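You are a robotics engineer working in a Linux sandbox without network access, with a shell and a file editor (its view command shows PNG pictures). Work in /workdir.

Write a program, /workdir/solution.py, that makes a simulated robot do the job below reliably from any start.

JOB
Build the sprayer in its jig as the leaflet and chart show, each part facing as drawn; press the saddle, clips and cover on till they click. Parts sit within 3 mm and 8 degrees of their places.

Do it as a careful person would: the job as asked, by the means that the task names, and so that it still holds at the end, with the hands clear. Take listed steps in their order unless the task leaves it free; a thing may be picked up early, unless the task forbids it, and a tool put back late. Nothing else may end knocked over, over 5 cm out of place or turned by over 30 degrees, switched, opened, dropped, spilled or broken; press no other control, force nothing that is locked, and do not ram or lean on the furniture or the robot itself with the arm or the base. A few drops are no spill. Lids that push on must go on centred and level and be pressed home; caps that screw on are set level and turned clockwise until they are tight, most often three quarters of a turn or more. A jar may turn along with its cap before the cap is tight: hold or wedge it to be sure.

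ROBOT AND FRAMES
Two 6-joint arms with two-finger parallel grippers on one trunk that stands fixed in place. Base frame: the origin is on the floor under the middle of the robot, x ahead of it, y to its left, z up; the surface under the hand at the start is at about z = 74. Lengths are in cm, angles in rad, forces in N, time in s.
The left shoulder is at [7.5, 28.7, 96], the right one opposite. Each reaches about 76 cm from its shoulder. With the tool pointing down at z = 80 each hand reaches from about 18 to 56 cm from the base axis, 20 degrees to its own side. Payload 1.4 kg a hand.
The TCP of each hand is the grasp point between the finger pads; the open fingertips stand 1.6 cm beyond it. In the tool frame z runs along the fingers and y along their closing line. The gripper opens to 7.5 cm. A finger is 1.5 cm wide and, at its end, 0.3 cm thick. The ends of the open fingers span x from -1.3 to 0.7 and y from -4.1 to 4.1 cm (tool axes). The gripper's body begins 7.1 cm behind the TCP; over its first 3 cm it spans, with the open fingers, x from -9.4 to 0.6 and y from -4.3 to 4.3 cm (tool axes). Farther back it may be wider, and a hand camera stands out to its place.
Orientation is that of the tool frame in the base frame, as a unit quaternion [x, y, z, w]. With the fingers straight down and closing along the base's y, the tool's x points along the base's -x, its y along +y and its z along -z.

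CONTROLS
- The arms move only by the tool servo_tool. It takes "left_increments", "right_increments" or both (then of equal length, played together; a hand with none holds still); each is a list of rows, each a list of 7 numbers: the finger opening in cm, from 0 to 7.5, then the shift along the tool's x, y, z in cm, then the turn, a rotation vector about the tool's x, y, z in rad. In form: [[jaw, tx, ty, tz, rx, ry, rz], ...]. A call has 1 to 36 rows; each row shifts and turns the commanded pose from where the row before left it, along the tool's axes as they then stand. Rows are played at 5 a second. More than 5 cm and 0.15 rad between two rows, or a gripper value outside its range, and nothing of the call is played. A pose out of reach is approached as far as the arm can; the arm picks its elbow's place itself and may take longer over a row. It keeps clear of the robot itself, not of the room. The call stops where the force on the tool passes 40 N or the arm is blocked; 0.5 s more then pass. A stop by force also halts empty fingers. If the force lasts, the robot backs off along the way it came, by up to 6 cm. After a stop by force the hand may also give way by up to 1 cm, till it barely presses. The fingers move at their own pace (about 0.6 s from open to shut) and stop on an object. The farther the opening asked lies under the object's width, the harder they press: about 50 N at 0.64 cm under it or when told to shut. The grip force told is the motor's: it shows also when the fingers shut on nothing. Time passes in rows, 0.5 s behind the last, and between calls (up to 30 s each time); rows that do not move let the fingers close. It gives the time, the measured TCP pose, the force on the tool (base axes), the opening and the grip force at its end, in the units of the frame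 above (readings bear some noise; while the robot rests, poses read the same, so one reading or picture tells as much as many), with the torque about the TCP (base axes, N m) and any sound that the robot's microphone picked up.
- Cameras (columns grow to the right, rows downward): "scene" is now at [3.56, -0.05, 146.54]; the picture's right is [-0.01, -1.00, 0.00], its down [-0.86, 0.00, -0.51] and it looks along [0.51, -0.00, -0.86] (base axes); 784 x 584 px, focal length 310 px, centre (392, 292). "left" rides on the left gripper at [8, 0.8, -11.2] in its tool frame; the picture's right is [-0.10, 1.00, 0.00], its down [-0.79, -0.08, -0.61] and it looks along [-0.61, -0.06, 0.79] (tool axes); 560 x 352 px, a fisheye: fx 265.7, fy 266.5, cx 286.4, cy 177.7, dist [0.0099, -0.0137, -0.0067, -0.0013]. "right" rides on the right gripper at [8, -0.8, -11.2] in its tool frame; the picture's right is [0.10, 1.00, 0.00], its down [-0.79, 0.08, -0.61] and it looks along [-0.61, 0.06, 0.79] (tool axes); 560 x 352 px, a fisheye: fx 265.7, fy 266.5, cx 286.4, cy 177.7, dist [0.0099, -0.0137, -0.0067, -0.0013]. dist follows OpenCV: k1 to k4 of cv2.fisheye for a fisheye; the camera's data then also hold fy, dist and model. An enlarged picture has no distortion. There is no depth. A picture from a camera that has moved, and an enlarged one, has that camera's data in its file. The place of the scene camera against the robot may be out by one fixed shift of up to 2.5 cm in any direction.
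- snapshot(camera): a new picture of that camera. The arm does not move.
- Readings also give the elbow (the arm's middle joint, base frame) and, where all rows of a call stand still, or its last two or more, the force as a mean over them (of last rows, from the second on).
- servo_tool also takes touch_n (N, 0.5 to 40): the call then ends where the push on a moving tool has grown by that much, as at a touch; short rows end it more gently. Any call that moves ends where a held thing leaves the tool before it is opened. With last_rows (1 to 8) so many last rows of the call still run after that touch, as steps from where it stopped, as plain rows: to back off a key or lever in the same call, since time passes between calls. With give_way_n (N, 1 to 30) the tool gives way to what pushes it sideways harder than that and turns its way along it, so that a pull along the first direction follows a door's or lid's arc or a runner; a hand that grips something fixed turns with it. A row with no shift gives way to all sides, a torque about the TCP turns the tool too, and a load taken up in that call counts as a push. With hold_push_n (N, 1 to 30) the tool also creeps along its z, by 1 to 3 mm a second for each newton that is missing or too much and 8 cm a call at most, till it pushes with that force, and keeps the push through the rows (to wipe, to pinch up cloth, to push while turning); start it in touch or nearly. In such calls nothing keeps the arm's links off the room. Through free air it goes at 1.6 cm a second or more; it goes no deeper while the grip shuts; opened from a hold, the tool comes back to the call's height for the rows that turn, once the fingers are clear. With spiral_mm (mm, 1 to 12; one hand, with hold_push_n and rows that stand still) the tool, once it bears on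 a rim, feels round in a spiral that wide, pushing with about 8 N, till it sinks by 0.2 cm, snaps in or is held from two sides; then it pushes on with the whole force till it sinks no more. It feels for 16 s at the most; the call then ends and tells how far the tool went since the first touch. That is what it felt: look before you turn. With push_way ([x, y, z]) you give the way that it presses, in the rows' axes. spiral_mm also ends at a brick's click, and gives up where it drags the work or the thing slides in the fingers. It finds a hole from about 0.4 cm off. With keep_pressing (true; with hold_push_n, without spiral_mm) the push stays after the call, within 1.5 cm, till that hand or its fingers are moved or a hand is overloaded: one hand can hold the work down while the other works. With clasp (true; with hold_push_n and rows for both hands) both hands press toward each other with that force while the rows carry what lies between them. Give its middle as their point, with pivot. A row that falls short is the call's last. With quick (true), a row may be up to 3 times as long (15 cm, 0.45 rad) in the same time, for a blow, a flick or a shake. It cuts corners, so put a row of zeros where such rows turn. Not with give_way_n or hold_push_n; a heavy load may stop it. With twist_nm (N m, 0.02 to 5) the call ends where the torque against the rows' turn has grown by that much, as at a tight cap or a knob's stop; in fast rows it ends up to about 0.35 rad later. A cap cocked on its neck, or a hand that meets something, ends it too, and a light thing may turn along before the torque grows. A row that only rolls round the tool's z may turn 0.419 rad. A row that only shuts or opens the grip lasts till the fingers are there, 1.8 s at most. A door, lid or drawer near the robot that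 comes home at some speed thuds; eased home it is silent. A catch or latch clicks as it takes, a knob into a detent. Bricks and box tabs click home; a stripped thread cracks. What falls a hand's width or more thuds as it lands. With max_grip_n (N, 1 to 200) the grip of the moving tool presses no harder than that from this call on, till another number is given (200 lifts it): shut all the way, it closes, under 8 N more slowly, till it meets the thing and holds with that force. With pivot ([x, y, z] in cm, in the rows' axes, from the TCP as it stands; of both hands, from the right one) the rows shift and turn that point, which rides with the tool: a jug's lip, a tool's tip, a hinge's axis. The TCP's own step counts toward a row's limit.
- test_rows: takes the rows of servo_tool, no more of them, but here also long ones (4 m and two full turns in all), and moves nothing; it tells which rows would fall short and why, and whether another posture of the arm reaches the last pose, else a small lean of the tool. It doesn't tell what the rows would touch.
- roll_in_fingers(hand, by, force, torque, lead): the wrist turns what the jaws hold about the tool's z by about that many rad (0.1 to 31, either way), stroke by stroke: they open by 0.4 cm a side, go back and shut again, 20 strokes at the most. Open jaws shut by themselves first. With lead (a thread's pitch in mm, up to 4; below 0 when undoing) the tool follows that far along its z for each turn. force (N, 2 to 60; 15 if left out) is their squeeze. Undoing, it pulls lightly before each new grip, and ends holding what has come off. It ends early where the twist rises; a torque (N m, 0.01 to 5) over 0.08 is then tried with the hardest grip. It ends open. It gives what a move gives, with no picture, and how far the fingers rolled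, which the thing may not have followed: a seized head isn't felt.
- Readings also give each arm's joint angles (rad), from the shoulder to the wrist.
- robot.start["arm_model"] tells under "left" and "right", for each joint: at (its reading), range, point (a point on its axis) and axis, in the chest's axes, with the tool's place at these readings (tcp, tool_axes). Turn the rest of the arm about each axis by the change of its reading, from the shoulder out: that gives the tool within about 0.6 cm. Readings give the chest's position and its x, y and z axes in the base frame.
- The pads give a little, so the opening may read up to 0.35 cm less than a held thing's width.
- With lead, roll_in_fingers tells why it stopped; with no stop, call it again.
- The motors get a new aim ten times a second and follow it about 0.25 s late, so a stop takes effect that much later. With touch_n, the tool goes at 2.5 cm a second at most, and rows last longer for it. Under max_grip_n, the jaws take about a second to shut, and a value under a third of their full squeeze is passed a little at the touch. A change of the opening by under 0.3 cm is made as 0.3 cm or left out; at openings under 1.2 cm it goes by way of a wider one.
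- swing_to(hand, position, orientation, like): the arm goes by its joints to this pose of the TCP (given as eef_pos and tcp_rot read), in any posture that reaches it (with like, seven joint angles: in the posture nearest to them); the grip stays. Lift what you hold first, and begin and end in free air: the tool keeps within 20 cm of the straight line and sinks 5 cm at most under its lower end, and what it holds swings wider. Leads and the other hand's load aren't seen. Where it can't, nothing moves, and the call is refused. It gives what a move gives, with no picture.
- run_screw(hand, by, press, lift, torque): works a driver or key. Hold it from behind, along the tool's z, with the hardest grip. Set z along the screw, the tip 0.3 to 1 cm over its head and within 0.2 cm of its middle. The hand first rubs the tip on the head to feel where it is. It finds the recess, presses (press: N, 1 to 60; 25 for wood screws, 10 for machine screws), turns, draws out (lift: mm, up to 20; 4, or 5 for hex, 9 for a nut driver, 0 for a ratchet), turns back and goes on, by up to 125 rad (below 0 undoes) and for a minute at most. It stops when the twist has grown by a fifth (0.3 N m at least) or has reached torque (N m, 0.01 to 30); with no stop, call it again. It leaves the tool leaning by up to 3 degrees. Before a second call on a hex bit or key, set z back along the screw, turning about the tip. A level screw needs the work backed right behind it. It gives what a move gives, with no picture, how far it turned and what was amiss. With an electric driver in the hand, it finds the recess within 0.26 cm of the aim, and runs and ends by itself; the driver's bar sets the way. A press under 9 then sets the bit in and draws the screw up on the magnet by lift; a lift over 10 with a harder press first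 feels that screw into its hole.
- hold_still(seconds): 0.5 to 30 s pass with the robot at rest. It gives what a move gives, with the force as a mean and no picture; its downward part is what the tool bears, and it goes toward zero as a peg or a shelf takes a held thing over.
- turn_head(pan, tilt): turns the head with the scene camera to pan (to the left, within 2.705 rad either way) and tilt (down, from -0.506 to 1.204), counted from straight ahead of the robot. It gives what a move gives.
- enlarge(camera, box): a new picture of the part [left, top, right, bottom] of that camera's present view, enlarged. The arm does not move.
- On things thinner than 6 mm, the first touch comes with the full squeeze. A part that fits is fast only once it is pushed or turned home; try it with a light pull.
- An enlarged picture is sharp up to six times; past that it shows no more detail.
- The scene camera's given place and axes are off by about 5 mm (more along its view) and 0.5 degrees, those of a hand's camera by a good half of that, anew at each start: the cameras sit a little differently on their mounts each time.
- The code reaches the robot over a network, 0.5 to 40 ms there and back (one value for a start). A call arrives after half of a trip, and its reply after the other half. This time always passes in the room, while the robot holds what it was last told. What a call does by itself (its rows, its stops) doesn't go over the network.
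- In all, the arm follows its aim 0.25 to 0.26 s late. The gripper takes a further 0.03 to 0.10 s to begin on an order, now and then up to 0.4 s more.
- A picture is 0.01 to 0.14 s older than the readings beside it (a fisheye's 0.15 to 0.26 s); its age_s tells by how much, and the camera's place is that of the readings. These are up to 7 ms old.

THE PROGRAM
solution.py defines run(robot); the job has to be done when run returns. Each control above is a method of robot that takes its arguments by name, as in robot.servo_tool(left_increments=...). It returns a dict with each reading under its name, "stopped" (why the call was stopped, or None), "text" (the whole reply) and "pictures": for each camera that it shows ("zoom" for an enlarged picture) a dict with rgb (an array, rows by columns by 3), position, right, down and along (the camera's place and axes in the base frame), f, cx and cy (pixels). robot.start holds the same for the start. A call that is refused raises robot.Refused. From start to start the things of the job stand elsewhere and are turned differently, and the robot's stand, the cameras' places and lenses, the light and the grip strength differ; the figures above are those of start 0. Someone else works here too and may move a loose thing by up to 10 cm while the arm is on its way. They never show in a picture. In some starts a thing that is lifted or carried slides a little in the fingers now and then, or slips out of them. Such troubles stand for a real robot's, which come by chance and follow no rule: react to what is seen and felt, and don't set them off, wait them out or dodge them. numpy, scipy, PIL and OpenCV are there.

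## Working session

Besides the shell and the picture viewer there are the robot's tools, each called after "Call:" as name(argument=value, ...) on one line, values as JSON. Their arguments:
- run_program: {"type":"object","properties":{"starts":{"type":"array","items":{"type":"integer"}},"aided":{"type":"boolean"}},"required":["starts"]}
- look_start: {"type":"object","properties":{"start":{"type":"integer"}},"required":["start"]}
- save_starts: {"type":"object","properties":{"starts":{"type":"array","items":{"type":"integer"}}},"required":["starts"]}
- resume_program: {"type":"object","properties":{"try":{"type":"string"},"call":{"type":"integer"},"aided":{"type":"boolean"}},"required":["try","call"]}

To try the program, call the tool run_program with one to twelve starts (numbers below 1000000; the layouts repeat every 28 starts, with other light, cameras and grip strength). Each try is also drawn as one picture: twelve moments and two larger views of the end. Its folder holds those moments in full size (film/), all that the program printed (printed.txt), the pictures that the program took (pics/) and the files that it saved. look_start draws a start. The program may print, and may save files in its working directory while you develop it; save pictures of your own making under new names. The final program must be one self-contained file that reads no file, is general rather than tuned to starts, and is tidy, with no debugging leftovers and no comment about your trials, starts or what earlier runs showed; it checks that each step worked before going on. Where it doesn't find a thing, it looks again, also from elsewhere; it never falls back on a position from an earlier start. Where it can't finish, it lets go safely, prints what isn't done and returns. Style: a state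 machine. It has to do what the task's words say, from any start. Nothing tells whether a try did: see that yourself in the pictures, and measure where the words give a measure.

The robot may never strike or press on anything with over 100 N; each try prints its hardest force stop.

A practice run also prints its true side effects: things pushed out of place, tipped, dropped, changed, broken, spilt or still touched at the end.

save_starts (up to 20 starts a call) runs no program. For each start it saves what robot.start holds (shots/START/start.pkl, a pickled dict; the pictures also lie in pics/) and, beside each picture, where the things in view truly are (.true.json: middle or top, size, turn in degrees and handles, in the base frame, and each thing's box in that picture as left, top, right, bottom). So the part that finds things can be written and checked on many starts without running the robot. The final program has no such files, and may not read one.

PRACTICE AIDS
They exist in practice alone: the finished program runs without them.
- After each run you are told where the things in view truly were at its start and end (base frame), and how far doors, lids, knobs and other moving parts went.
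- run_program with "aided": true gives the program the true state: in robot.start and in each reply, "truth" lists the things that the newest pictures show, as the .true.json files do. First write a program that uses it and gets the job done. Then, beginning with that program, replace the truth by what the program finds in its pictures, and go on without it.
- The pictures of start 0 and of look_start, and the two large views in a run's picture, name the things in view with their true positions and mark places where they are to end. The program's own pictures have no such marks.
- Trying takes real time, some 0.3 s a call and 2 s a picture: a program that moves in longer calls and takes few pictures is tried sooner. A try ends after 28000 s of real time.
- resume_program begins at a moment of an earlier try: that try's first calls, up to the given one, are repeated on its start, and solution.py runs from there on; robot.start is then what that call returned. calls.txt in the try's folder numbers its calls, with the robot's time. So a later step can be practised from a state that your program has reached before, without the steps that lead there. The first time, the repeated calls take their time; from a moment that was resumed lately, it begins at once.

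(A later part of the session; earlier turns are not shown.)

```bash
cd /workdir; cat src/e_models.py
```

```text
# ---------------------------------------------------------------- shapes of the things
# Frame of the sprayer: x from the handle to the barrel, y from the jet to the motor,
# z up from the shell's rim. Each part's own frame has these axes when it is seated.

TABLE_Z = 74.0
PLATE = 1.0
SHELL_IN_JIG = (0.02, 0.04, 2.95)
BARREL = 6.0
HANDLE_POSTS = [(2.0, 8.3), (2.0, 0.9), (-8.14, 8.31), (-8.14, 1.3)]
BARREL_POSTS = [(8.15, 10.0), (3.85, 10.0), (7.965, 1.2), (8.05, -9.8), (3.94, -9.8)]


def rounded(x, y, radius, grow=0.0):
    """Outline of a rectangle with round corners, grown on every side."""
    corners = [(x[1] - radius, y[1] - radius), (x[0] + radius, y[1] - radius),
               (x[0] + radius, y[0] + radius), (x[1] - radius, y[0] + radius)]
    angles = (np.arange(4)[:, None] + np.arange(5) / 4) * np.pi / 2
    return (np.array(corners)[:, None] + (radius + grow) * np.stack([np.cos(angles), np.sin(angles)], -1)
            ).reshape(-1, 2)


def handle_outline(grow=0.0, back=2.99):
    return rounded((-9.25, back), (0.19, 9.31), 1.36, grow)


def window_outline(grow=0.0):
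    return rounded((-7.23, 1.29), (1.70, 5.70), 0.89, grow)


def loft(loops, paint, sharp=True):
    """A closed band whose cross sections run through the loops, given as (outline, level)."""
    sections = np.stack([ring(outline, 2, level) for outline, level in loops], 1)
    return [Piece(a, b, paint, sharp=sharp) for a, b in zip(sections, np.roll(sections, -1, 0))]


def chamfered(axis, face, way, thick, span, floor, top, chamfer, paint):
    """A wall that faces against way along the axis, with a lead-in at its top."""
    profile = [(face, floor), (face + way * thick, floor), (face + way * thick, top),
               (face + way * chamfer, top), (face, top - chamfer)]
    return prism(profile, 1 - axis, *span, paint)


def guides(axis, middle, half, thick, span, floor, top):
    return [chamfered(axis, middle + way * half, way, thick, span, floor, top, 0.15, 'grey') for way in (-1, 1)]


def cradle(axis, place, half, bed, ribs, floor, top=-0.05):
    """Ribs across the axis and two end stops round a part with these half sizes."""
    thin = half[axis] < 0.5
    pieces = guides(1 - axis, place[1 - axis], half[1 - axis], 0.21,
                    about(place[axis], min(0.6, half[axis] + 0.21)), floor, -0.4)
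    for rib in ribs:
        spans = [about(place[axis], half[axis]), about(rib, 0.205)]
        pieces += guides(axis, place[axis], half[axis], 0.21 if thin else 0.3, spans[1], floor, top)
        pieces.append(box(spans[axis], spans[1 - axis], (floor, bed), 'grey'))
    return pieces


def ledges(axis, place, reach, bed, floor, top):
    """The two pockets that take the legs of a clip whose width lies along the axis."""
    pieces = []
    for way in (-1, 1):
        spans = [about(place[axis], 0.657), sorted(place[1 - axis] + way * np.array(reach))]
        pieces += guides(axis, place[axis], 0.657, 0.25, spans[1], floor, top)
        pieces.append(box(spans[axis], spans[1 - axis], (floor, bed), 'grey'))
    return pieces


SEATS = {'water pump': (BARREL, 2.053, 0.14), 'pump motor': (BARREL, 6.706, 0.04),
         'inlet valve': (BARREL, -5.994, 0.29), 'inline filter': (BARREL, -2.294, 0.045),
         'brass jet': (BARREL, -9.551, 0.047), 'lamp board': (BARREL, -7.947, 0.05),
         'trigger switch': (2.143, 4.003, 0.27), 'battery cell': (-3.276, 7.509, 0.25),
         'charging board': (-8.09, 4.702, 0.0), 'control board': (-3.022, 0.768, 0.0),
         'far cell clip': (-1.77, 7.509, 0.6), 'near cell clip': (-4.778, 7.509, 0.6),
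         'motor saddle': (BARREL, 6.706, 0.64), 'vented cover': (0, 0, 0)}


def shell_solid():
    deep, floor = -2.3, -1.64
    pieces = [rod(1.42, 0, 2.13, 2.89, 'grey', (-6.02, 0.05), bevel=0.1),
              prism(circle(0.3, (-6.02, 0.05), 8), 0, 1.6, 2.13, 'grey', sharp=False)]
    for way in (-1, 1):
        end = [(3.25, 0), (8.75, 0), (8.5, -1.2), (7.2, -2.2), (4.8, -2.2), (3.5, -1.2)]
        pieces += [box(sorted(BARREL + way * np.array([2.75, 3.05])), (-11.1, 11.1), (-0.5, 0), 'grey'),
                   box(sorted(BARREL + way * np.array([3.05, 3.25])), (-0.24, 9.38), (-0.5, 0), 'grey'),
                   prism(end, 1, *sorted((way * 10.7, way * 11.1)), 'grey')]
    for a in np.arange(8) * np.pi / 8:
        section = [(BARREL + r * math.cos(t), -0.45 - (r - 1.0) * math.sin(t))
                   for r, t in ((2.75, a), (3.05, a), (3.05, a + np.pi / 8), (2.75, a + np.pi / 8))]
        pieces.append(prism(section, 1, -11.1, 11.1, 'grey', sharp=False))
    for outer, inner, low in ((handle_outline(), handle_outline(-0.31), floor),
                              (window_outline(0.31), window_outline(), -1.95)):
        pieces += loft([(outer, low), (outer, 0), (inner, 0), (inner, low)], 'grey')
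    pieces += loft([(handle_outline(-0.2), -1.95), (handle_outline(), floor), (window_outline(0.1), floor),
                    (window_outline(0.1), -1.95)], 'grey', sharp=False)
    for outside, inside, way in ((0.19, 0.5, 1), (9.31, 9.0, -1)):
        pieces += [box((1.4, 2.9), sorted((outside, inside)), (floor, 0), 'grey'),
                   prism([(2.9, inside), (1.9, inside), (2.9, inside + way)], 2, floor, 0, 'grey', sharp=False)]
    for posts, top in ((BARREL_POSTS, 1.165), (HANDLE_POSTS, 1.05)):
        pieces += [rod(0.265, 2, -1.5, top, 'grey', at, sides=12) for at in posts]
    pieces += cradle(0, SEATS['pump motor'], (1.387, 2.136), -1.31, (8.307, 5.104), deep)
    pieces += cradle(0, SEATS['water pump'], (1.336, 1.784), -1.16, (3.252, 1.851), deep)
    pieces += cradle(0, SEATS['inline filter'], (0.935, 1.63), -0.855, (-1.196, -3.39), deep)
    pieces += cradle(0, SEATS['inlet valve'], (0.937, 1.136), -0.76, (-5.243, -6.746), deep)
    pieces += cradle(0, SEATS['brass jet'], (0.835, 0.836), -0.753, (-9.149,), deep)
    pieces += cradle(1, SEATS['lamp board'], (1.738, 0.113), -1.55, (4.546, 7.454), deep)
    pieces += cradle(1, SEATS['battery cell'], (3.294, 0.938), -0.653, (-0.368, -6.184), floor, top=0.26)
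    pieces += cradle(0, SEATS['trigger switch'], (0.354, 1.435), -0.75, (5.0, 3.0), floor)
    pieces += cradle(1, SEATS['control board'], (3.548, 0.113), -1.3, (0.187, -6.231), floor)
    pieces += cradle(0, SEATS['charging board'], (0.113, 2.04), -1.3, (6.41, 3.0), floor)
    for name in ('far cell clip', 'near cell clip'):
        pieces += ledges(0, SEATS[name], (0.956, 1.416), -0.25, floor, 0.15)
    return Solid(pieces + ledges(1, SEATS['motor saddle'], (1.416, 1.877), -0.36, deep, 0.05))


def cover_solid():
    pieces = []
    for radius, top, span in ((3.05, 2.53, (-11.1, 11.1)), (3.25, 2.75, (-0.24, 9.38))):
        dome = [(BARREL + radius * math.cos(a), 0.7 + (top - 0.7) * math.sin(a)) for a in np.linspace(0, np.pi, 17)]
        pieces.append(prism([(BARREL + radius, 0)] + dome + [(BARREL - radius, 0)], 1, *span, 'white'))
    edge = [(0, 0)] + [(0.26 * (1 - math.cos(a)), 1.68 + 0.26 * math.sin(a)) for a in np.linspace(0, np.pi / 2, 4)]
    pieces += loft([(handle_outline(-inset, 4.5), z) for inset, z in edge]
                   + [(window_outline(inset), z) for inset, z in edge[::-1]], 'white')
    return Solid(pieces + [rod(0.32, 2, 1.93, 1.944, 'any', at, sides=12) for at in HANDLE_POSTS])


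def jig_solid():
    blocks = [(0, 9.348, 1, (5.04, 8.05)), (0, 9.237, 1, (-10.28, -8.05)), (0, 2.823, -1, (-10.28, -8.05)),
              (1, 9.426, 1, (-5.01, -1.5)), (1, 0.156, -1, (-5.01, -1.5)), (0, -9.293, -1, (3.03, 6.55))]
    pads = [((-8.84, -7.63), (1.02, 8.57), 1.0), ((4.83, 7.25), (8.05, 9.06), 0.38),
            ((4.83, 7.25), (0.51, 2.53), 0.28), ((4.83, 7.25), (-9.57, -8.56), 0.38)]
    return Solid([box((-11.25, 11.25), (-13.1, 13.1), (-PLATE, 0), 'grey', bevel=0.1)]
                 + [chamfered(axis, face, way, 1.25, span, 0, 2.82, 0.4, 'blue') for axis, face, way, span in blocks]
                 + [box(x, y, (0, height), 'blue') for x, y, height in pads])


def kitting_board(rails, slots):
    """A board with pairs of rails, as (axis, place, half gap, half length, height), and slots."""
    for axis, place, reach in slots:
        for way in (-1, 1):
            rails = rails + [(axis, np.add(place, way * reach * np.eye(2)[1 - axis]), 0.11, 0.25, 1.1)]
    pieces = [box((-5.5, 5.5), (-12.5, 12.5), (-0.8, 0), 'grey', bevel=0.08)]
    for axis, place, gap, length, height in rails:
        for way in (-1, 1):
            spans = [sorted(place[axis] + way * np.array([gap, gap + 0.25])), about(place[1 - axis], length)]
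            pieces.append(box(spans[axis], spans[1 - axis], (0, height), 'grey'))
    return Solid(pieces)


def arch(axis, outer, inner, half_height, paint):
    """A clip or saddle whose legs stand apart along the axis."""
    bar = half_height - 0.25
    outlines = [rectangle((-outer, outer), (bar, half_height))]
    for way in (-1, 1):
        outlines.append([(way * outer, bar), (way * outer, -half_height), (way * (inner + 0.135), -half_height),
                         (way * inner, 0.21 - half_height), (way * inner, bar)])
    return [prism(outline, 1 - axis, -0.6, 0.6, paint) for outline in outlines]


def banded(radius, axis, levels, paints):
    return [rod(radius, axis, lo, hi, paint, bevel=0.06 * (lo == levels[0] or hi == levels[-1]))
            for lo, hi, paint in zip(levels, levels[1:], paints)]


Pad = namedtuple('Pad', 'axis span patches')


def pad(axis, half_width, *patches):
    """Two opposite faces that the fingers may hold, with their patches in the other two coordinates."""
    return Pad(axis, (-half_width, half_width), patches)


class Kind:
    """What is known of a sort of part: its shape, where to hold it, its symmetry and how it can lie."""

    def __init__(self, pieces, paint, pads, entry, round_axis=None, two_way=False, snaps=False,
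                 weight_at=(0, 0, 0), press_at=()):
        self.solid = pieces if isinstance(pieces, Solid) else Solid(pieces)
        self.paint, self.pads, self.entry = PAINT[paint], pads, entry
        self.round_axis, self.snaps = round_axis, snaps
        self.weight_at = np.array(weight_at, float)
        self.press_at = press_at or [(0, 0, self.solid.hi[2])]
        self.reach = np.linalg.norm(self.solid.corners, axis=1).max()
        self.large, self.thin = self.reach > 8, min(self.solid.hi - self.solid.lo) < 0.55
        rolls = np.eye(3)[None] if round_axis is None else spin(round_axis, np.arange(24) * np.pi / 12)
        self.twins = pose(np.concatenate([rolls, rolls @ rz(np.pi)]) if two_way else rolls)
        downs = []
        for down in (-EZ,) if self.large else (-EZ, EZ, -EX, EX, -EY, EY):
            if not any((self.twins[:, :3, :3] @ down @ other > 0.99).any() for other in downs):
                downs.append(down)
        self.lies = [aligning(down, -EZ) for down in downs]

    def lying(self, rot, at=(0, 0, 0)):
        """The pose with this turn in which the part's lowest corner is as high as the point."""
        return pose(rot, at - EZ * (self.solid.corners @ rot[2]).min())

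    @functools.cache
    def ways_to_lie(self):
        """All poses on a level surface that look different, in steps of 15 degrees."""
        poses = []
        for lie, yaw in itertools.product(self.lies, np.arange(24) * np.pi / 12):
            T = self.lying(rz(yaw) @ lie)
            looks = (T @ self.twins)[:, :3, :3]
            if all((looks * other[:3, :3]).sum((1, 2)).max() < 2.99 for other in poses):
                poses.append(T)
        return poses

    def nearest_twin(self, T, other):
        """The pose that looks like T and is turned least from the other."""
        twins = T @ self.twins
        T = twins[(twins[:, :3, :3] * other[:3, :3]).sum((1, 2)).argmax()]
        if self.round_axis is None:
            return T
        axis = self.round_axis
        return pose(aligning(other[:3, axis], T[:3, axis]) @ other[:3, :3], T[:3, 3])

    def apart(self, T, other):
        """Distance and angle between two poses of the part."""
        T = self.nearest_twin(T, other)
        return norm(T[:3, 3] - other[:3, 3]), norm(rotvec(T @ inv(other)))

    def levelled(self, T):
        """The nearest pose in which the part lies on a face, and the angle to it."""
        if self.round_axis is None:
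            ups = np.vstack([T[:3, :3].T, -T[:3, :3].T])
        else:
            axis = T[:3, self.round_axis]
            ups = unit([axis, -axis, EZ - axis * axis[2]])
        up = ups[ups[:, 2].argmax()]
        return pose(aligning(up, EZ) @ T[:3, :3], T[:3, 3]), angle_between(up, EZ)


def square(u, v):
    return (-u, u), (-v, v)


def arch_pads(axis, outer, inner, half_height):
    legs = [(sorted((way * inner, way * outer)), (-half_height, half_height)) for way in (-1, 1)]
    return [pad(axis, outer, square(0.6, half_height)),
            pad(1 - axis, 0.6, ((-outer, outer), (half_height - 0.25, half_height)), *legs)]


def handle_pads(z):
    return [Pad(1, (0.19, 1.70), [((-6.3, 0.4), z)]), Pad(1, (5.70, 9.31), [((-6.3, 0.4), z)]),
            Pad(0, (-9.25, -7.23), [((2.6, 4.8), z)])]


PUMP = Kind([box((-1.29, 1.29), (-0.78, 1.75), (-1.3, 1.3), 'black', bevel=0.15),
             box((-1.29, 1.29), (-1.75, -0.78), (-1.3, 1.3), 'cream', bevel=0.15),
             rod(0.3, 1, -2.29, -1.75, 'cream', (0, -0.11), bevel=0.04, sides=16),
             box((-0.19, 0.19), (0.465, 1.465), (1.3, 1.305), 'white'),
             prism([(-0.64, 0.465), (0.64, 0.465), (0, -0.4)], 2, 1.3, 1.305, 'white')],
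            'black', [pad(1, 1.75, square(1.15, 1.15)), pad(0, 1.3, square(1.6, 1.15)),
                      pad(2, 1.3, square(1.15, 1.6))], entry=1.11)
MOTOR = Kind(banded(1.35, 1, (-2.1, 1.46, 2.1), ('silver', 'red'))
             + [rod(0.35, 1, -2.77, -2.1, 'brass', bevel=0.04, sides=16)],
             'red', [pad(0, 1.35, square(2.0, 0)), pad(1, 2.1, square(1.2, 0.5), square(0.5, 1.2), square(0.9, 0.9))],
             entry=0.91, round_axis=1)
VALVE = Kind([box((-0.9, 0.9), (-1.1, 1.1), (-1.05, 1.05), 'green', bevel=0.13),
              rod(0.35, 0, -2.42, -0.9, 'green', (0, -0.05), bevel=0.05, sides=16)],
             'green', [pad(1, 1.1, square(0.8, 0.95)), pad(0, 0.9, square(1.0, 0.95)), pad(2, 1.05, square(0.8, 1.0))],
             entry=0.71)
FILTER = Kind(banded(0.9, 1, (-1.6, -1.41, -1.11, 1.11, 1.41, 1.6), ('orange', 'white') * 2 + ('orange',)),
              'orange', [pad(0, 0.9, square(1.5, 0)), pad(1, 1.6, square(0.8, 0.3), square(0.3, 0.8), square(0.6, 0.6))],
              entry=0.45, round_axis=1, two_way=True)
JET = Kind([rod(0.8, 1, -0.8, 0.8, 'brass', bevel=0.09), prism(circle(0.7, sides=12), 1, -0.805, 0.805, 'any', sharp=False),
            Piece(ring(circle(0.5, sides=16), 1, -0.8), ring(circle(0.25, sides=16), 1, -1.1), 'black')],
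           'brass', [pad(0, 0.8, square(0.75, 0)), Pad(1, (-1.1, 0.8), [square(0.2, 0.2)])], entry=0.36, round_axis=1)
LAMP = Kind([box((-1.7, 1.7), (-0.08, 0.08), (-1.6, 1.6), 'navy')]
            + [box(about(0.88 * math.cos(a), 0.18), (-0.26, -0.08), about(0.88 * math.sin(a), 0.16), 'cream', bevel=0.03)
               for a in np.arange(6) * np.pi / 3],
            'navy', [pad(1, 0.08, square(1.7, 1.6)), pad(0, 1.7, square(0, 1.6))], entry=1.5)
SWITCH = Kind([box((-0.31, 0.31), (-1.4, 1.4), (-1.02, 1.02), 'black', bevel=0.06),
               box((-0.21, 0.21), (-0.3, 0.3), (1.02, 1.28), 'red', bevel=0.05)],
              'black', [pad(0, 0.31, square(1.35, 1.0)), pad(1, 1.4, square(0.25, 1.0))], entry=0.71, two_way=True)
CELL = Kind(banded(0.9, 0, (-3.25, 2.0, 3.13, 3.25), ('purple', 'red', 'purple'))
            + [prism(circle(0.78, sides=12), 0, -3.255, 3.255, 'any', sharp=False)],
            'purple', [pad(1, 0.9, square(3.1, 0)), pad(0, 3.25, square(0.8, 0.3), square(0.3, 0.8), square(0.6, 0.6))],
            entry=0.3, round_axis=0)
CHARGER = Kind([box((-0.08, 0.08), (-2, 2), (-1.3, 1.3), 'red'),
                box((-0.39, -0.08), (-0.45, 0.45), (0.02, 0.77), 'silver', bevel=0.03),
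                box((-0.22, -0.08), (0.81, 1.2), (0.28, 0.74), 'black')],
               'red', [pad(0, 0.08, square(2.0, 1.3)), pad(1, 2.0, square(0, 1.3))], entry=1.25)
CONTROL = Kind([box((-3.5, 3.5), (-0.08, 0.08), (-1.3, 1.3), 'green'),
                box((0.61, 1.81), (0.08, 0.3), (-0.16, 0.86), 'black', bevel=0.02),
                box((-1.36, -0.67), (0.08, 0.34), (-0.12, 0.52), 'silver', bevel=0.03),
                box((-2.38, -1.88), (0.08, 0.355), (-0.15, 0.49), 'cream', bevel=0.02)],
               'green', [pad(1, 0.08, square(3.5, 1.3)), pad(0, 3.5, square(0, 1.3))], entry=1.25)
CLIP = Kind(arch(1, 1.35, 0.95, 0.85, 'teal'), 'teal', arch_pads(1, 1.35, 0.95, 0.85),
            entry=0.4, two_way=True, snaps=True, weight_at=(0, 0, 0.2))
SADDLE = Kind(arch(0, 1.8, 1.45, 1.0, 'yellow'), 'yellow', arch_pads(0, 1.8, 1.45, 1.0),
              entry=0.41, two_way=True, snaps=True, weight_at=(0, 0, 0.3))
SHELL = Kind(shell_solid(), 'grey', handle_pads((-1.6, 0)), entry=2.1, weight_at=(3.0, 1.7, -1.0))
COVER = Kind(cover_solid(), 'white', handle_pads((0, 1.68)), entry=1.17, snaps=True, weight_at=(3.0, 1.7, 1.3),
             press_at=[(2.0, 1.0, 1.94), (BARREL, -6.0, 2.53), (BARREL, 6.0, 2.75), (-8.2, 4.0, 1.94)])

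LEAFLET = [('lower shell', SHELL), ('water pump', PUMP), ('pump motor', MOTOR), ('inlet valve', VALVE),
           ('inline filter', FILTER), ('brass jet', JET), ('lamp board', LAMP), ('trigger switch', SWITCH),
           ('battery cell', CELL), ('charging board', CHARGER), ('control board', CONTROL),
           ('far cell clip', CLIP), ('near cell clip', CLIP), ('motor saddle', SADDLE), ('vented cover', COVER)]

TABLE = Solid([box((-100, 200), (-200, 200), (TABLE_Z - 4, TABLE_Z), 'table', sharp=False)])
JIG = jig_solid()
KITTING_BOARDS = {
    1: kitting_board([(0, (2.6, 8.05), 1.12, 1.45, 0.5), (0, (2.6, -8.5), 0.82, 1.1, 0.4),
                      (0, (-2.6, -3.0), 0.75, 0.56, 0.4)], [(1, (-2.6, 2.5), 1.45)]),
    -1: kitting_board([(1, (0, 9.8), 0.82, 2.3, 0.4), (0, (2.6, -8.5), 0.38, 1.0, 0.8)],
                      [(1, (0, 4.6), 3.2), (0, (2.6, -1.5), 1.7)])}

# ---------------------------------------------------------------- shape of a hand, in the tool's frame

# Cross sections of a finger: z, back and front edge in x, inner and outer face from the jaw line.
FINGER = np.array([(1.58, -0.58, 0.56, 0.0, 0.23), (-1.2, -3.1, 0.58, 0.03, 0.68), (-3.6, -5.35, 0.6, 0.12, 1.62),
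                   (-4.5, -6.5, 0.6, 0.15, 2.0), (-5.3, -9.4, 0.6, 0.2, 2.3), (-7.1, -9.4, 0.6, 0.2, 2.5)])


def finger_at(z, column):
    return np.interp(z, FINGER[::-1, 0], FINGER[::-1, column])


def hand_solid(gap):
    pieces = []
    for way in (-1, 1):
        rings = [[(x, way * (gap / 2 + y), z) for x, y in rectangle((back, front), (inner, outer))]
                 for z, back, front, inner, outer in FINGER]
        pieces += [Piece(a, b, 'hand', bevel=0.06, sharp=a[0][2] > -2) for a, b in zip(rings, rings[1:])]
    return Solid(pieces + [box((-9.4, 0.7), (-4.6, 4.6), (-10, -6.7), 'hand', sharp=False)])


def camera_mount(side):
    right, along = unit([-0.098 * side, 0.995, 0]), unit([-0.609, -0.06 * side, 0.791])
    return pose(np.stack([right, np.cross(along, right), along], 1), (8, 0.8 * side, -11.18))


def finger_points():
    """Points over the front part of one finger: x, y from the jaw line, z, and y as a share of its thickness."""
    points = []
    for z in np.r_[np.arange(1.6, 0, -0.15), np.arange(0, -4.6, -0.35)]:
        back, front, outer = finger_at(z, 1) - 0.03, finger_at(z, 2) + 0.04, finger_at(z, 4) + 0.04
        across = np.linspace(back, front, 2 + int((front - back) / (0.15 if z > 1.5 else 0.45 if z > -1 else 0.9)))
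        points += [(x, outer, z, 1) for x in across]
        points += [(x, share * outer, z, share) for x in (across if z > 1.5 else (back, front))
                   for share in ((0, 0.25, 0.5, 0.75) if z > 1.5 else (0, 0.35, 0.7) if z > 0 else (0, 0.5))]
    return np.array(points)


def body_points(side):
    """Points round the gripper's body, the wrist and the camera."""
    palm = [(x, y, z) for x in np.linspace(-9.4, 0.6, 5) for y in np.linspace(-4.5, 4.5, 5) for z in (-7.0, -9.5)
            if z > -8 or abs(y) > 4 or x in (-9.4, 0.6)]
    heels = [(x, y, z) for x, z in ((-9.4, -5.3), (-7.5, -4.8)) for y in np.linspace(-3.5, 3.5, 5)]
    wrist = [(x, y, z) for z, radius in ((-13, 3.2), (-18, 5.0), (-23, 5.0)) for x, y in circle(radius, (-4.4, 0), 6)]
    cube = apply(camera_mount(side), list(itertools.product((-1.4, 1.4), (-1.4, 1.4), (-2.9, 0))))
    return np.vstack([palm, heels, wrist, cube, [(x, 0.4 * side, -12.5) for x in (2, 5)]])


FINGER_POINTS = finger_points()
BODY_POINTS = {side: body_points(side) for side in (1, -1)}
```

```bash
cd /workdir; cat src/a_math.py src/b_solid.py src/d_arm.py
```

```text
"""Builds the mist sprayer in its jig with two arms.

The parts, the jig and the grippers are described by small solid models. Every pose is
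measured by fitting these models to the edges in the cameras' pictures. A state machine
takes the leaflet's steps in order: find, plan, pick, (turn over), seat, press, check.
Lengths are in cm, angles in rad, forces in N.
"""
import functools
import itertools
import math
from collections import Counter, namedtuple

import cv2
import numpy as np
from scipy.linalg import block_diag
from scipy.spatial.transform import Rotation

# ---------------------------------------------------------------- rigid motions

EX, EY, EZ = np.eye(3)
DEG = math.pi / 180


def pose(rot=np.eye(3), at=(0, 0, 0)):
    """A 4 x 4 rigid motion, or a stack of them."""
    rot, at = np.asarray(rot), np.asarray(at)
    T = np.zeros(np.broadcast_shapes(rot.shape[:-2], at.shape[:-1]) + (4, 4))
    T[..., :3, :3], T[..., :3, 3], T[..., 3, 3] = rot, at, 1
    return T


def inv(T):
    back = np.swapaxes(T[..., :3, :3], -1, -2)
    return pose(back, -(back @ T[..., :3, 3:])[..., 0])


def apply(T, points):
    """Points moved by a pose; a stack of poses gives a stack of point sets."""
    points = np.asarray(points)
    at = T[..., None, :3, 3] if T.ndim > 2 and points.ndim > 1 else T[..., :3, 3]
    return points @ np.swapaxes(T[..., :3, :3], -1, -2) + at


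def shifted(T, by):
    return pose(T[..., :3, :3], T[..., :3, 3] + by)


def norm(v):
    return float(np.linalg.norm(v))


def unit(v):
    v = np.asarray(v, float)
    return v / (np.linalg.norm(v, axis=-1, keepdims=True) + 1e-12)


def spin(axis, angle):
    """Rotation about the axis with this number, for one angle or an array of them."""
    i, j = (axis + 1) % 3, (axis + 2) % 3
    rot = np.zeros(np.shape(angle) + (3, 3))
    rot[..., axis, axis] = 1
    rot[..., i, i] = rot[..., j, j] = np.cos(angle)
    rot[..., j, i] = np.sin(angle)
    rot[..., i, j] = -rot[..., j, i]
    return rot


def rx(angle):
    return spin(0, angle)


def ry(angle):
    return spin(1, angle)


def rz(angle):
    return spin(2, angle)


def turn(vector):
    return cv2.Rodrigues(np.asarray(vector, float))[0]


def rotvec(rot):
    return Rotation.from_matrix(rot[:3, :3]).as_rotvec()


def angle_between(a, b):
    return math.acos(max(-1.0, min(1.0, float(unit(a) @ unit(b)))))


def aligning(a, b):
    """The smallest rotation that takes direction a to direction b."""
    axis = np.cross(a, b)
    if norm(axis) < 1e-9:
        axis = np.cross(a, EX if abs(unit(a)[0]) < 0.9 else EY)
    return turn(unit(axis) * angle_between(a, b))


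def moved(T, twist, pivot):
    """T after a turn twist[3:] about the pivot and a shift twist[:3]."""
    rot = turn(twist[3:])
    return pose(rot, pivot - rot @ pivot + twist[:3]) @ T


def twist_between(A, B, pivot):
    """The twist about the pivot that moves A to B."""
    D = B @ inv(A)
    return np.r_[apply(D, pivot) - pivot, rotvec(D)]


def blend(A, B, f):
    return moved(A, f * twist_between(A, B, A[:3, 3]), A[:3, 3])


def spread(shift, rot, axes=None):
    """Information matrix of a pose known to within these standard deviations."""
    info = np.diag(1 / np.r_[np.ones(3) * shift, np.ones(3) * rot] ** 2)
    if axes is None:
        return info
    B = np.kron(np.eye(2), axes[:3, :3])
    return B @ info @ B.T


# ---------------------------------------------------------------- solids

PAINTS = ['any', 'grey', 'silver', 'white', 'cream', 'black', 'red', 'orange', 'brass', 'yellow',
          'green', 'teal', 'blue', 'navy', 'purple', 'table', 'hand']
PAINT = {name: i for i, name in enumerate(PAINTS)}


class Piece:
    """A convex solid between two rings of corners; its edges are rounded by bevel."""

    def __init__(self, ring0, ring1, paint, bevel=0.0, sharp=True):
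        a, b = np.asarray(ring0, float), np.asarray(ring1, float)
        n = len(a)
        self.corners = np.vstack([a, b])
        self.paint, self.bevel, self.sharp = PAINT[paint], bevel, sharp
        self.middle = self.corners.mean(0)
        self.radius = np.linalg.norm(self.corners - self.middle, axis=1).max()
        i = np.arange(n)
        j = (i + 1) % n
        caps = [np.cross(r - r.mean(0), r[j] - r.mean(0)).sum(0) for r in (a, b)]
        normals = unit(np.vstack([np.cross(b[j] - a, b - a[j]), caps]))
        on_face = np.vstack([(a + a[j] + b + b[j]) / 4, a.mean(0), b.mean(0)])
        normals *= np.sign(((on_face - self.middle) * normals).sum(1))[:, None]
        self.normals, self.offsets = normals, (on_face * normals).sum(1)
        self.ends = np.r_[np.c_[i, j], np.c_[i, j] + n, np.c_[i, i + n]]
        self.faces = np.r_[np.c_[i, np.full(n, n)], np.c_[i, np.full(n, n + 1)], np.c_[i, (i - 1) % n]]


def ring(outline, axis, level):
    outline = np.asarray(outline, float)
    return np.insert(outline, axis, level, axis=1)


def prism(outline, axis, lo, hi, paint, bevel=0.0, sharp=True):
    """The outline, given in the two other coordinates, drawn out along an axis."""
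    return Piece(ring(outline, axis, lo), ring(outline, axis, hi), paint, bevel, sharp)


def rectangle(u, v):
    return [(u[0], v[0]), (u[1], v[0]), (u[1], v[1]), (u[0], v[1])]


def box(x, y, z, paint, bevel=0.0, sharp=True):
    return prism(rectangle(x, y), 2, z[0], z[1], paint, bevel, sharp)


def circle(radius, at=(0, 0), sides=24):
    a = (np.arange(sides) + 0.5) * 2 * np.pi / sides
    return np.c_[np.cos(a), np.sin(a)] * radius * (1 + 3.3 / sides ** 2) + at


def rod(radius, axis, lo, hi, paint, at=(0, 0), bevel=0.0, sides=24):
    return prism(circle(radius, at, sides), axis, lo, hi, paint, bevel)


def about(middle, half):
    return middle - half, middle + half


class Solid:
    """A rigid set of convex pieces."""

    def __init__(self, pieces):
        self.pieces = pieces
        self.corners = np.vstack([p.corners for p in pieces])
        self.lo, self.hi = self.corners.min(0), self.corners.max(0)
        self.middle = (self.lo + self.hi) / 2
        self.radius = np.linalg.norm(self.corners - self.middle, axis=1).max()
        self.middles = np.array([p.middle for p in pieces])
        self.radii = np.array([p.radius for p in pieces])
        self.paints = np.array([p.paint for p in pieces])
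        self.piece_lo = np.array([p.corners.min(0) for p in pieces])
        self.piece_hi = np.array([p.corners.max(0) for p in pieces])
        self.edges = np.vstack([p.corners[p.ends] for p in pieces])
        self.edge_normals = np.vstack([p.normals[p.faces] for p in pieces])
        self.edge_piece = np.concatenate([np.full(len(p.ends), i) for i, p in enumerate(pieces)])
        self.edge_bevel = np.array([p.bevel for p in pieces])[self.edge_piece]
        self.edge_sharp = np.array([p.sharp for p in pieces])[self.edge_piece]
        self.edge_smooth = (self.edge_normals[:, 0] * self.edge_normals[:, 1]).sum(1) > 0.85

    def cast(self, T, origin, rays, hits):
        """Lowers hits (distance, paint, normal) where unit rays meet this solid sooner."""
        o = apply(inv(T), origin)
        local = rays @ T[:3, :3]
        to = self.middles - o
        reach = np.sqrt(np.maximum((to ** 2).sum(1) - self.radii ** 2, 0))
        reach[reach == 0] = -1e9
        near = to @ local.T > reach[:, None]
        for k in np.flatnonzero(near.any(1)):
            piece, rows = self.pieces[k], np.flatnonzero(near[k])
            slope = local[rows] @ piece.normals.T
            t = (piece.offsets - piece.normals @ o) / np.where(np.abs(slope) < 1e-12, 1e-12, slope)
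            entering = np.where(slope < 0, t, -1e9)
            enter, leave = entering.max(1), np.where(slope >= 0, t, 1e9).min(1)
            met = (enter < leave) & (enter > 0) & (enter < hits[0][rows])
            rows = rows[met]
            hits[0][rows], hits[1][rows] = enter[met], piece.paint
            hits[2][rows] = piece.normals[entering[met].argmax(1)] @ T[:3, :3].T

    def clearance(self, points, cap):
        """Distance of local points from this solid, negative inside, at most cap."""
        out = np.full(len(points), float(cap))
        rows = np.flatnonzero(((points > self.lo - cap) & (points < self.hi + cap)).all(1))
        if not len(rows):
            return out
        points = points[rows]
        near = ((self.piece_hi > points.min(0) - cap) & (self.piece_lo < points.max(0) + cap)).all(1)
        best = out[rows]
        for k in np.flatnonzero(near):
            piece = self.pieces[k]
            best = np.minimum(best, (points @ piece.normals.T - piece.offsets).max(1))
        out[rows] = best
        return out


def cast(things, origin, rays):
    """Distance, paint and normal of what each ray meets first among (solid, pose) pairs."""
    hits = np.full(len(rays), 1e6), np.zeros(len(rays), int), np.zeros((len(rays), 3))
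    for solid, T in things:
        solid.cast(T, origin, rays, hits)
    return hits


# ---------------------------------------------------------------- arm kinematics

SIDES = {'left': 1, 'right': -1}
DOWN = np.diag([-1.0, 1.0, -1.0])
JOINT_LO = np.array([-2.583, -1.535, 0.035, -1.535, 0.035, -2.059])
JOINT_HI = np.array([3.019, 2.059, 3.054, 1.535, 3.106, 2.059])
UPPER_ARM, FOREARM, CRANK = 26.4, math.hypot(24.5, 6), math.atan2(6, 24.5)
LEAST_BEND = 0.12
WRIST_TO_TCP = np.array([-4.4, 0, -16.63])


def shoulder(side):
    return np.array([6, 30 * side, 96.0])


def chain(side, q):
    """The tool's pose, and a point on and the direction of each joint's axis."""
    q = np.asarray(q)
    rot = rz(-side * q[..., 0])
    points = [shoulder(side) + 0 * rot[..., 0], shoulder(side) + 2 * rot[..., 0]]
    axes = [-side * rot[..., 2]] + [rot[..., 1]] * 3
    for angle, link in ((q[..., 1], (0, 0, UPPER_ARM)), (q[..., 2] - np.pi / 2, (24.5, 0, 6)),
                        (q[..., 3] - np.pi / 2, (0, 0, -7.4))):
        rot = rot @ ry(angle)
        points.append(points[-1] + rot @ link)
    axes.append(side * rot[..., 0])
    rot = rot @ rx(side * (q[..., 4] - np.pi / 2)) @ rz(side * q[..., 5])
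    T = pose(rot @ DOWN, points[-1] + rot @ WRIST_TO_TCP)
    return T, np.stack(points + points[-1:], -2), np.stack(axes + [side * rot[..., 2]], -2)


def forward(side, q):
    return chain(side, q)[0]


def jacobian(side, q, point):
    """The twist about a point that each joint gives the tool."""
    _, points, axes = chain(side, q)
    return np.r_[np.cross(axes, point - points).T, axes.T]


def inverse(side, T):
    """Joint angles for a tool pose, and by how many cm the arm could reach farther."""
    rot = T[..., :3, :3] @ DOWN
    x, y, z = np.moveaxis(T[..., :3, 3] - rot @ WRIST_TO_TCP - shoulder(side), -1, 0)
    heading = np.arctan2(y, x)
    local = rz(-heading) @ rot
    pitch = np.arctan2(local[..., 0, 2], local[..., 2, 2])
    out, up = np.hypot(x, y) - 2 + 7.4 * np.sin(pitch), z + 7.4 * np.cos(pitch)
    span = np.hypot(out, up)
    bend = np.arccos(np.clip((span ** 2 - UPPER_ARM ** 2 - FOREARM ** 2) / (2 * UPPER_ARM * FOREARM),
                             -1, math.cos(LEAST_BEND)))
    lean = np.arctan2(out, up) - np.arctan2(FOREARM * np.sin(bend), UPPER_ARM + FOREARM * np.cos(bend))
    q = np.stack([-side * heading, lean, bend + CRANK, pitch + np.pi - lean - bend - CRANK,
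                  np.pi / 2 - side * np.arcsin(np.clip(local[..., 1, 2], -1, 1)),
                  side * np.arctan2(local[..., 1, 0], local[..., 1, 1])], -1)
    return q, UPPER_ARM + FOREARM - span
```

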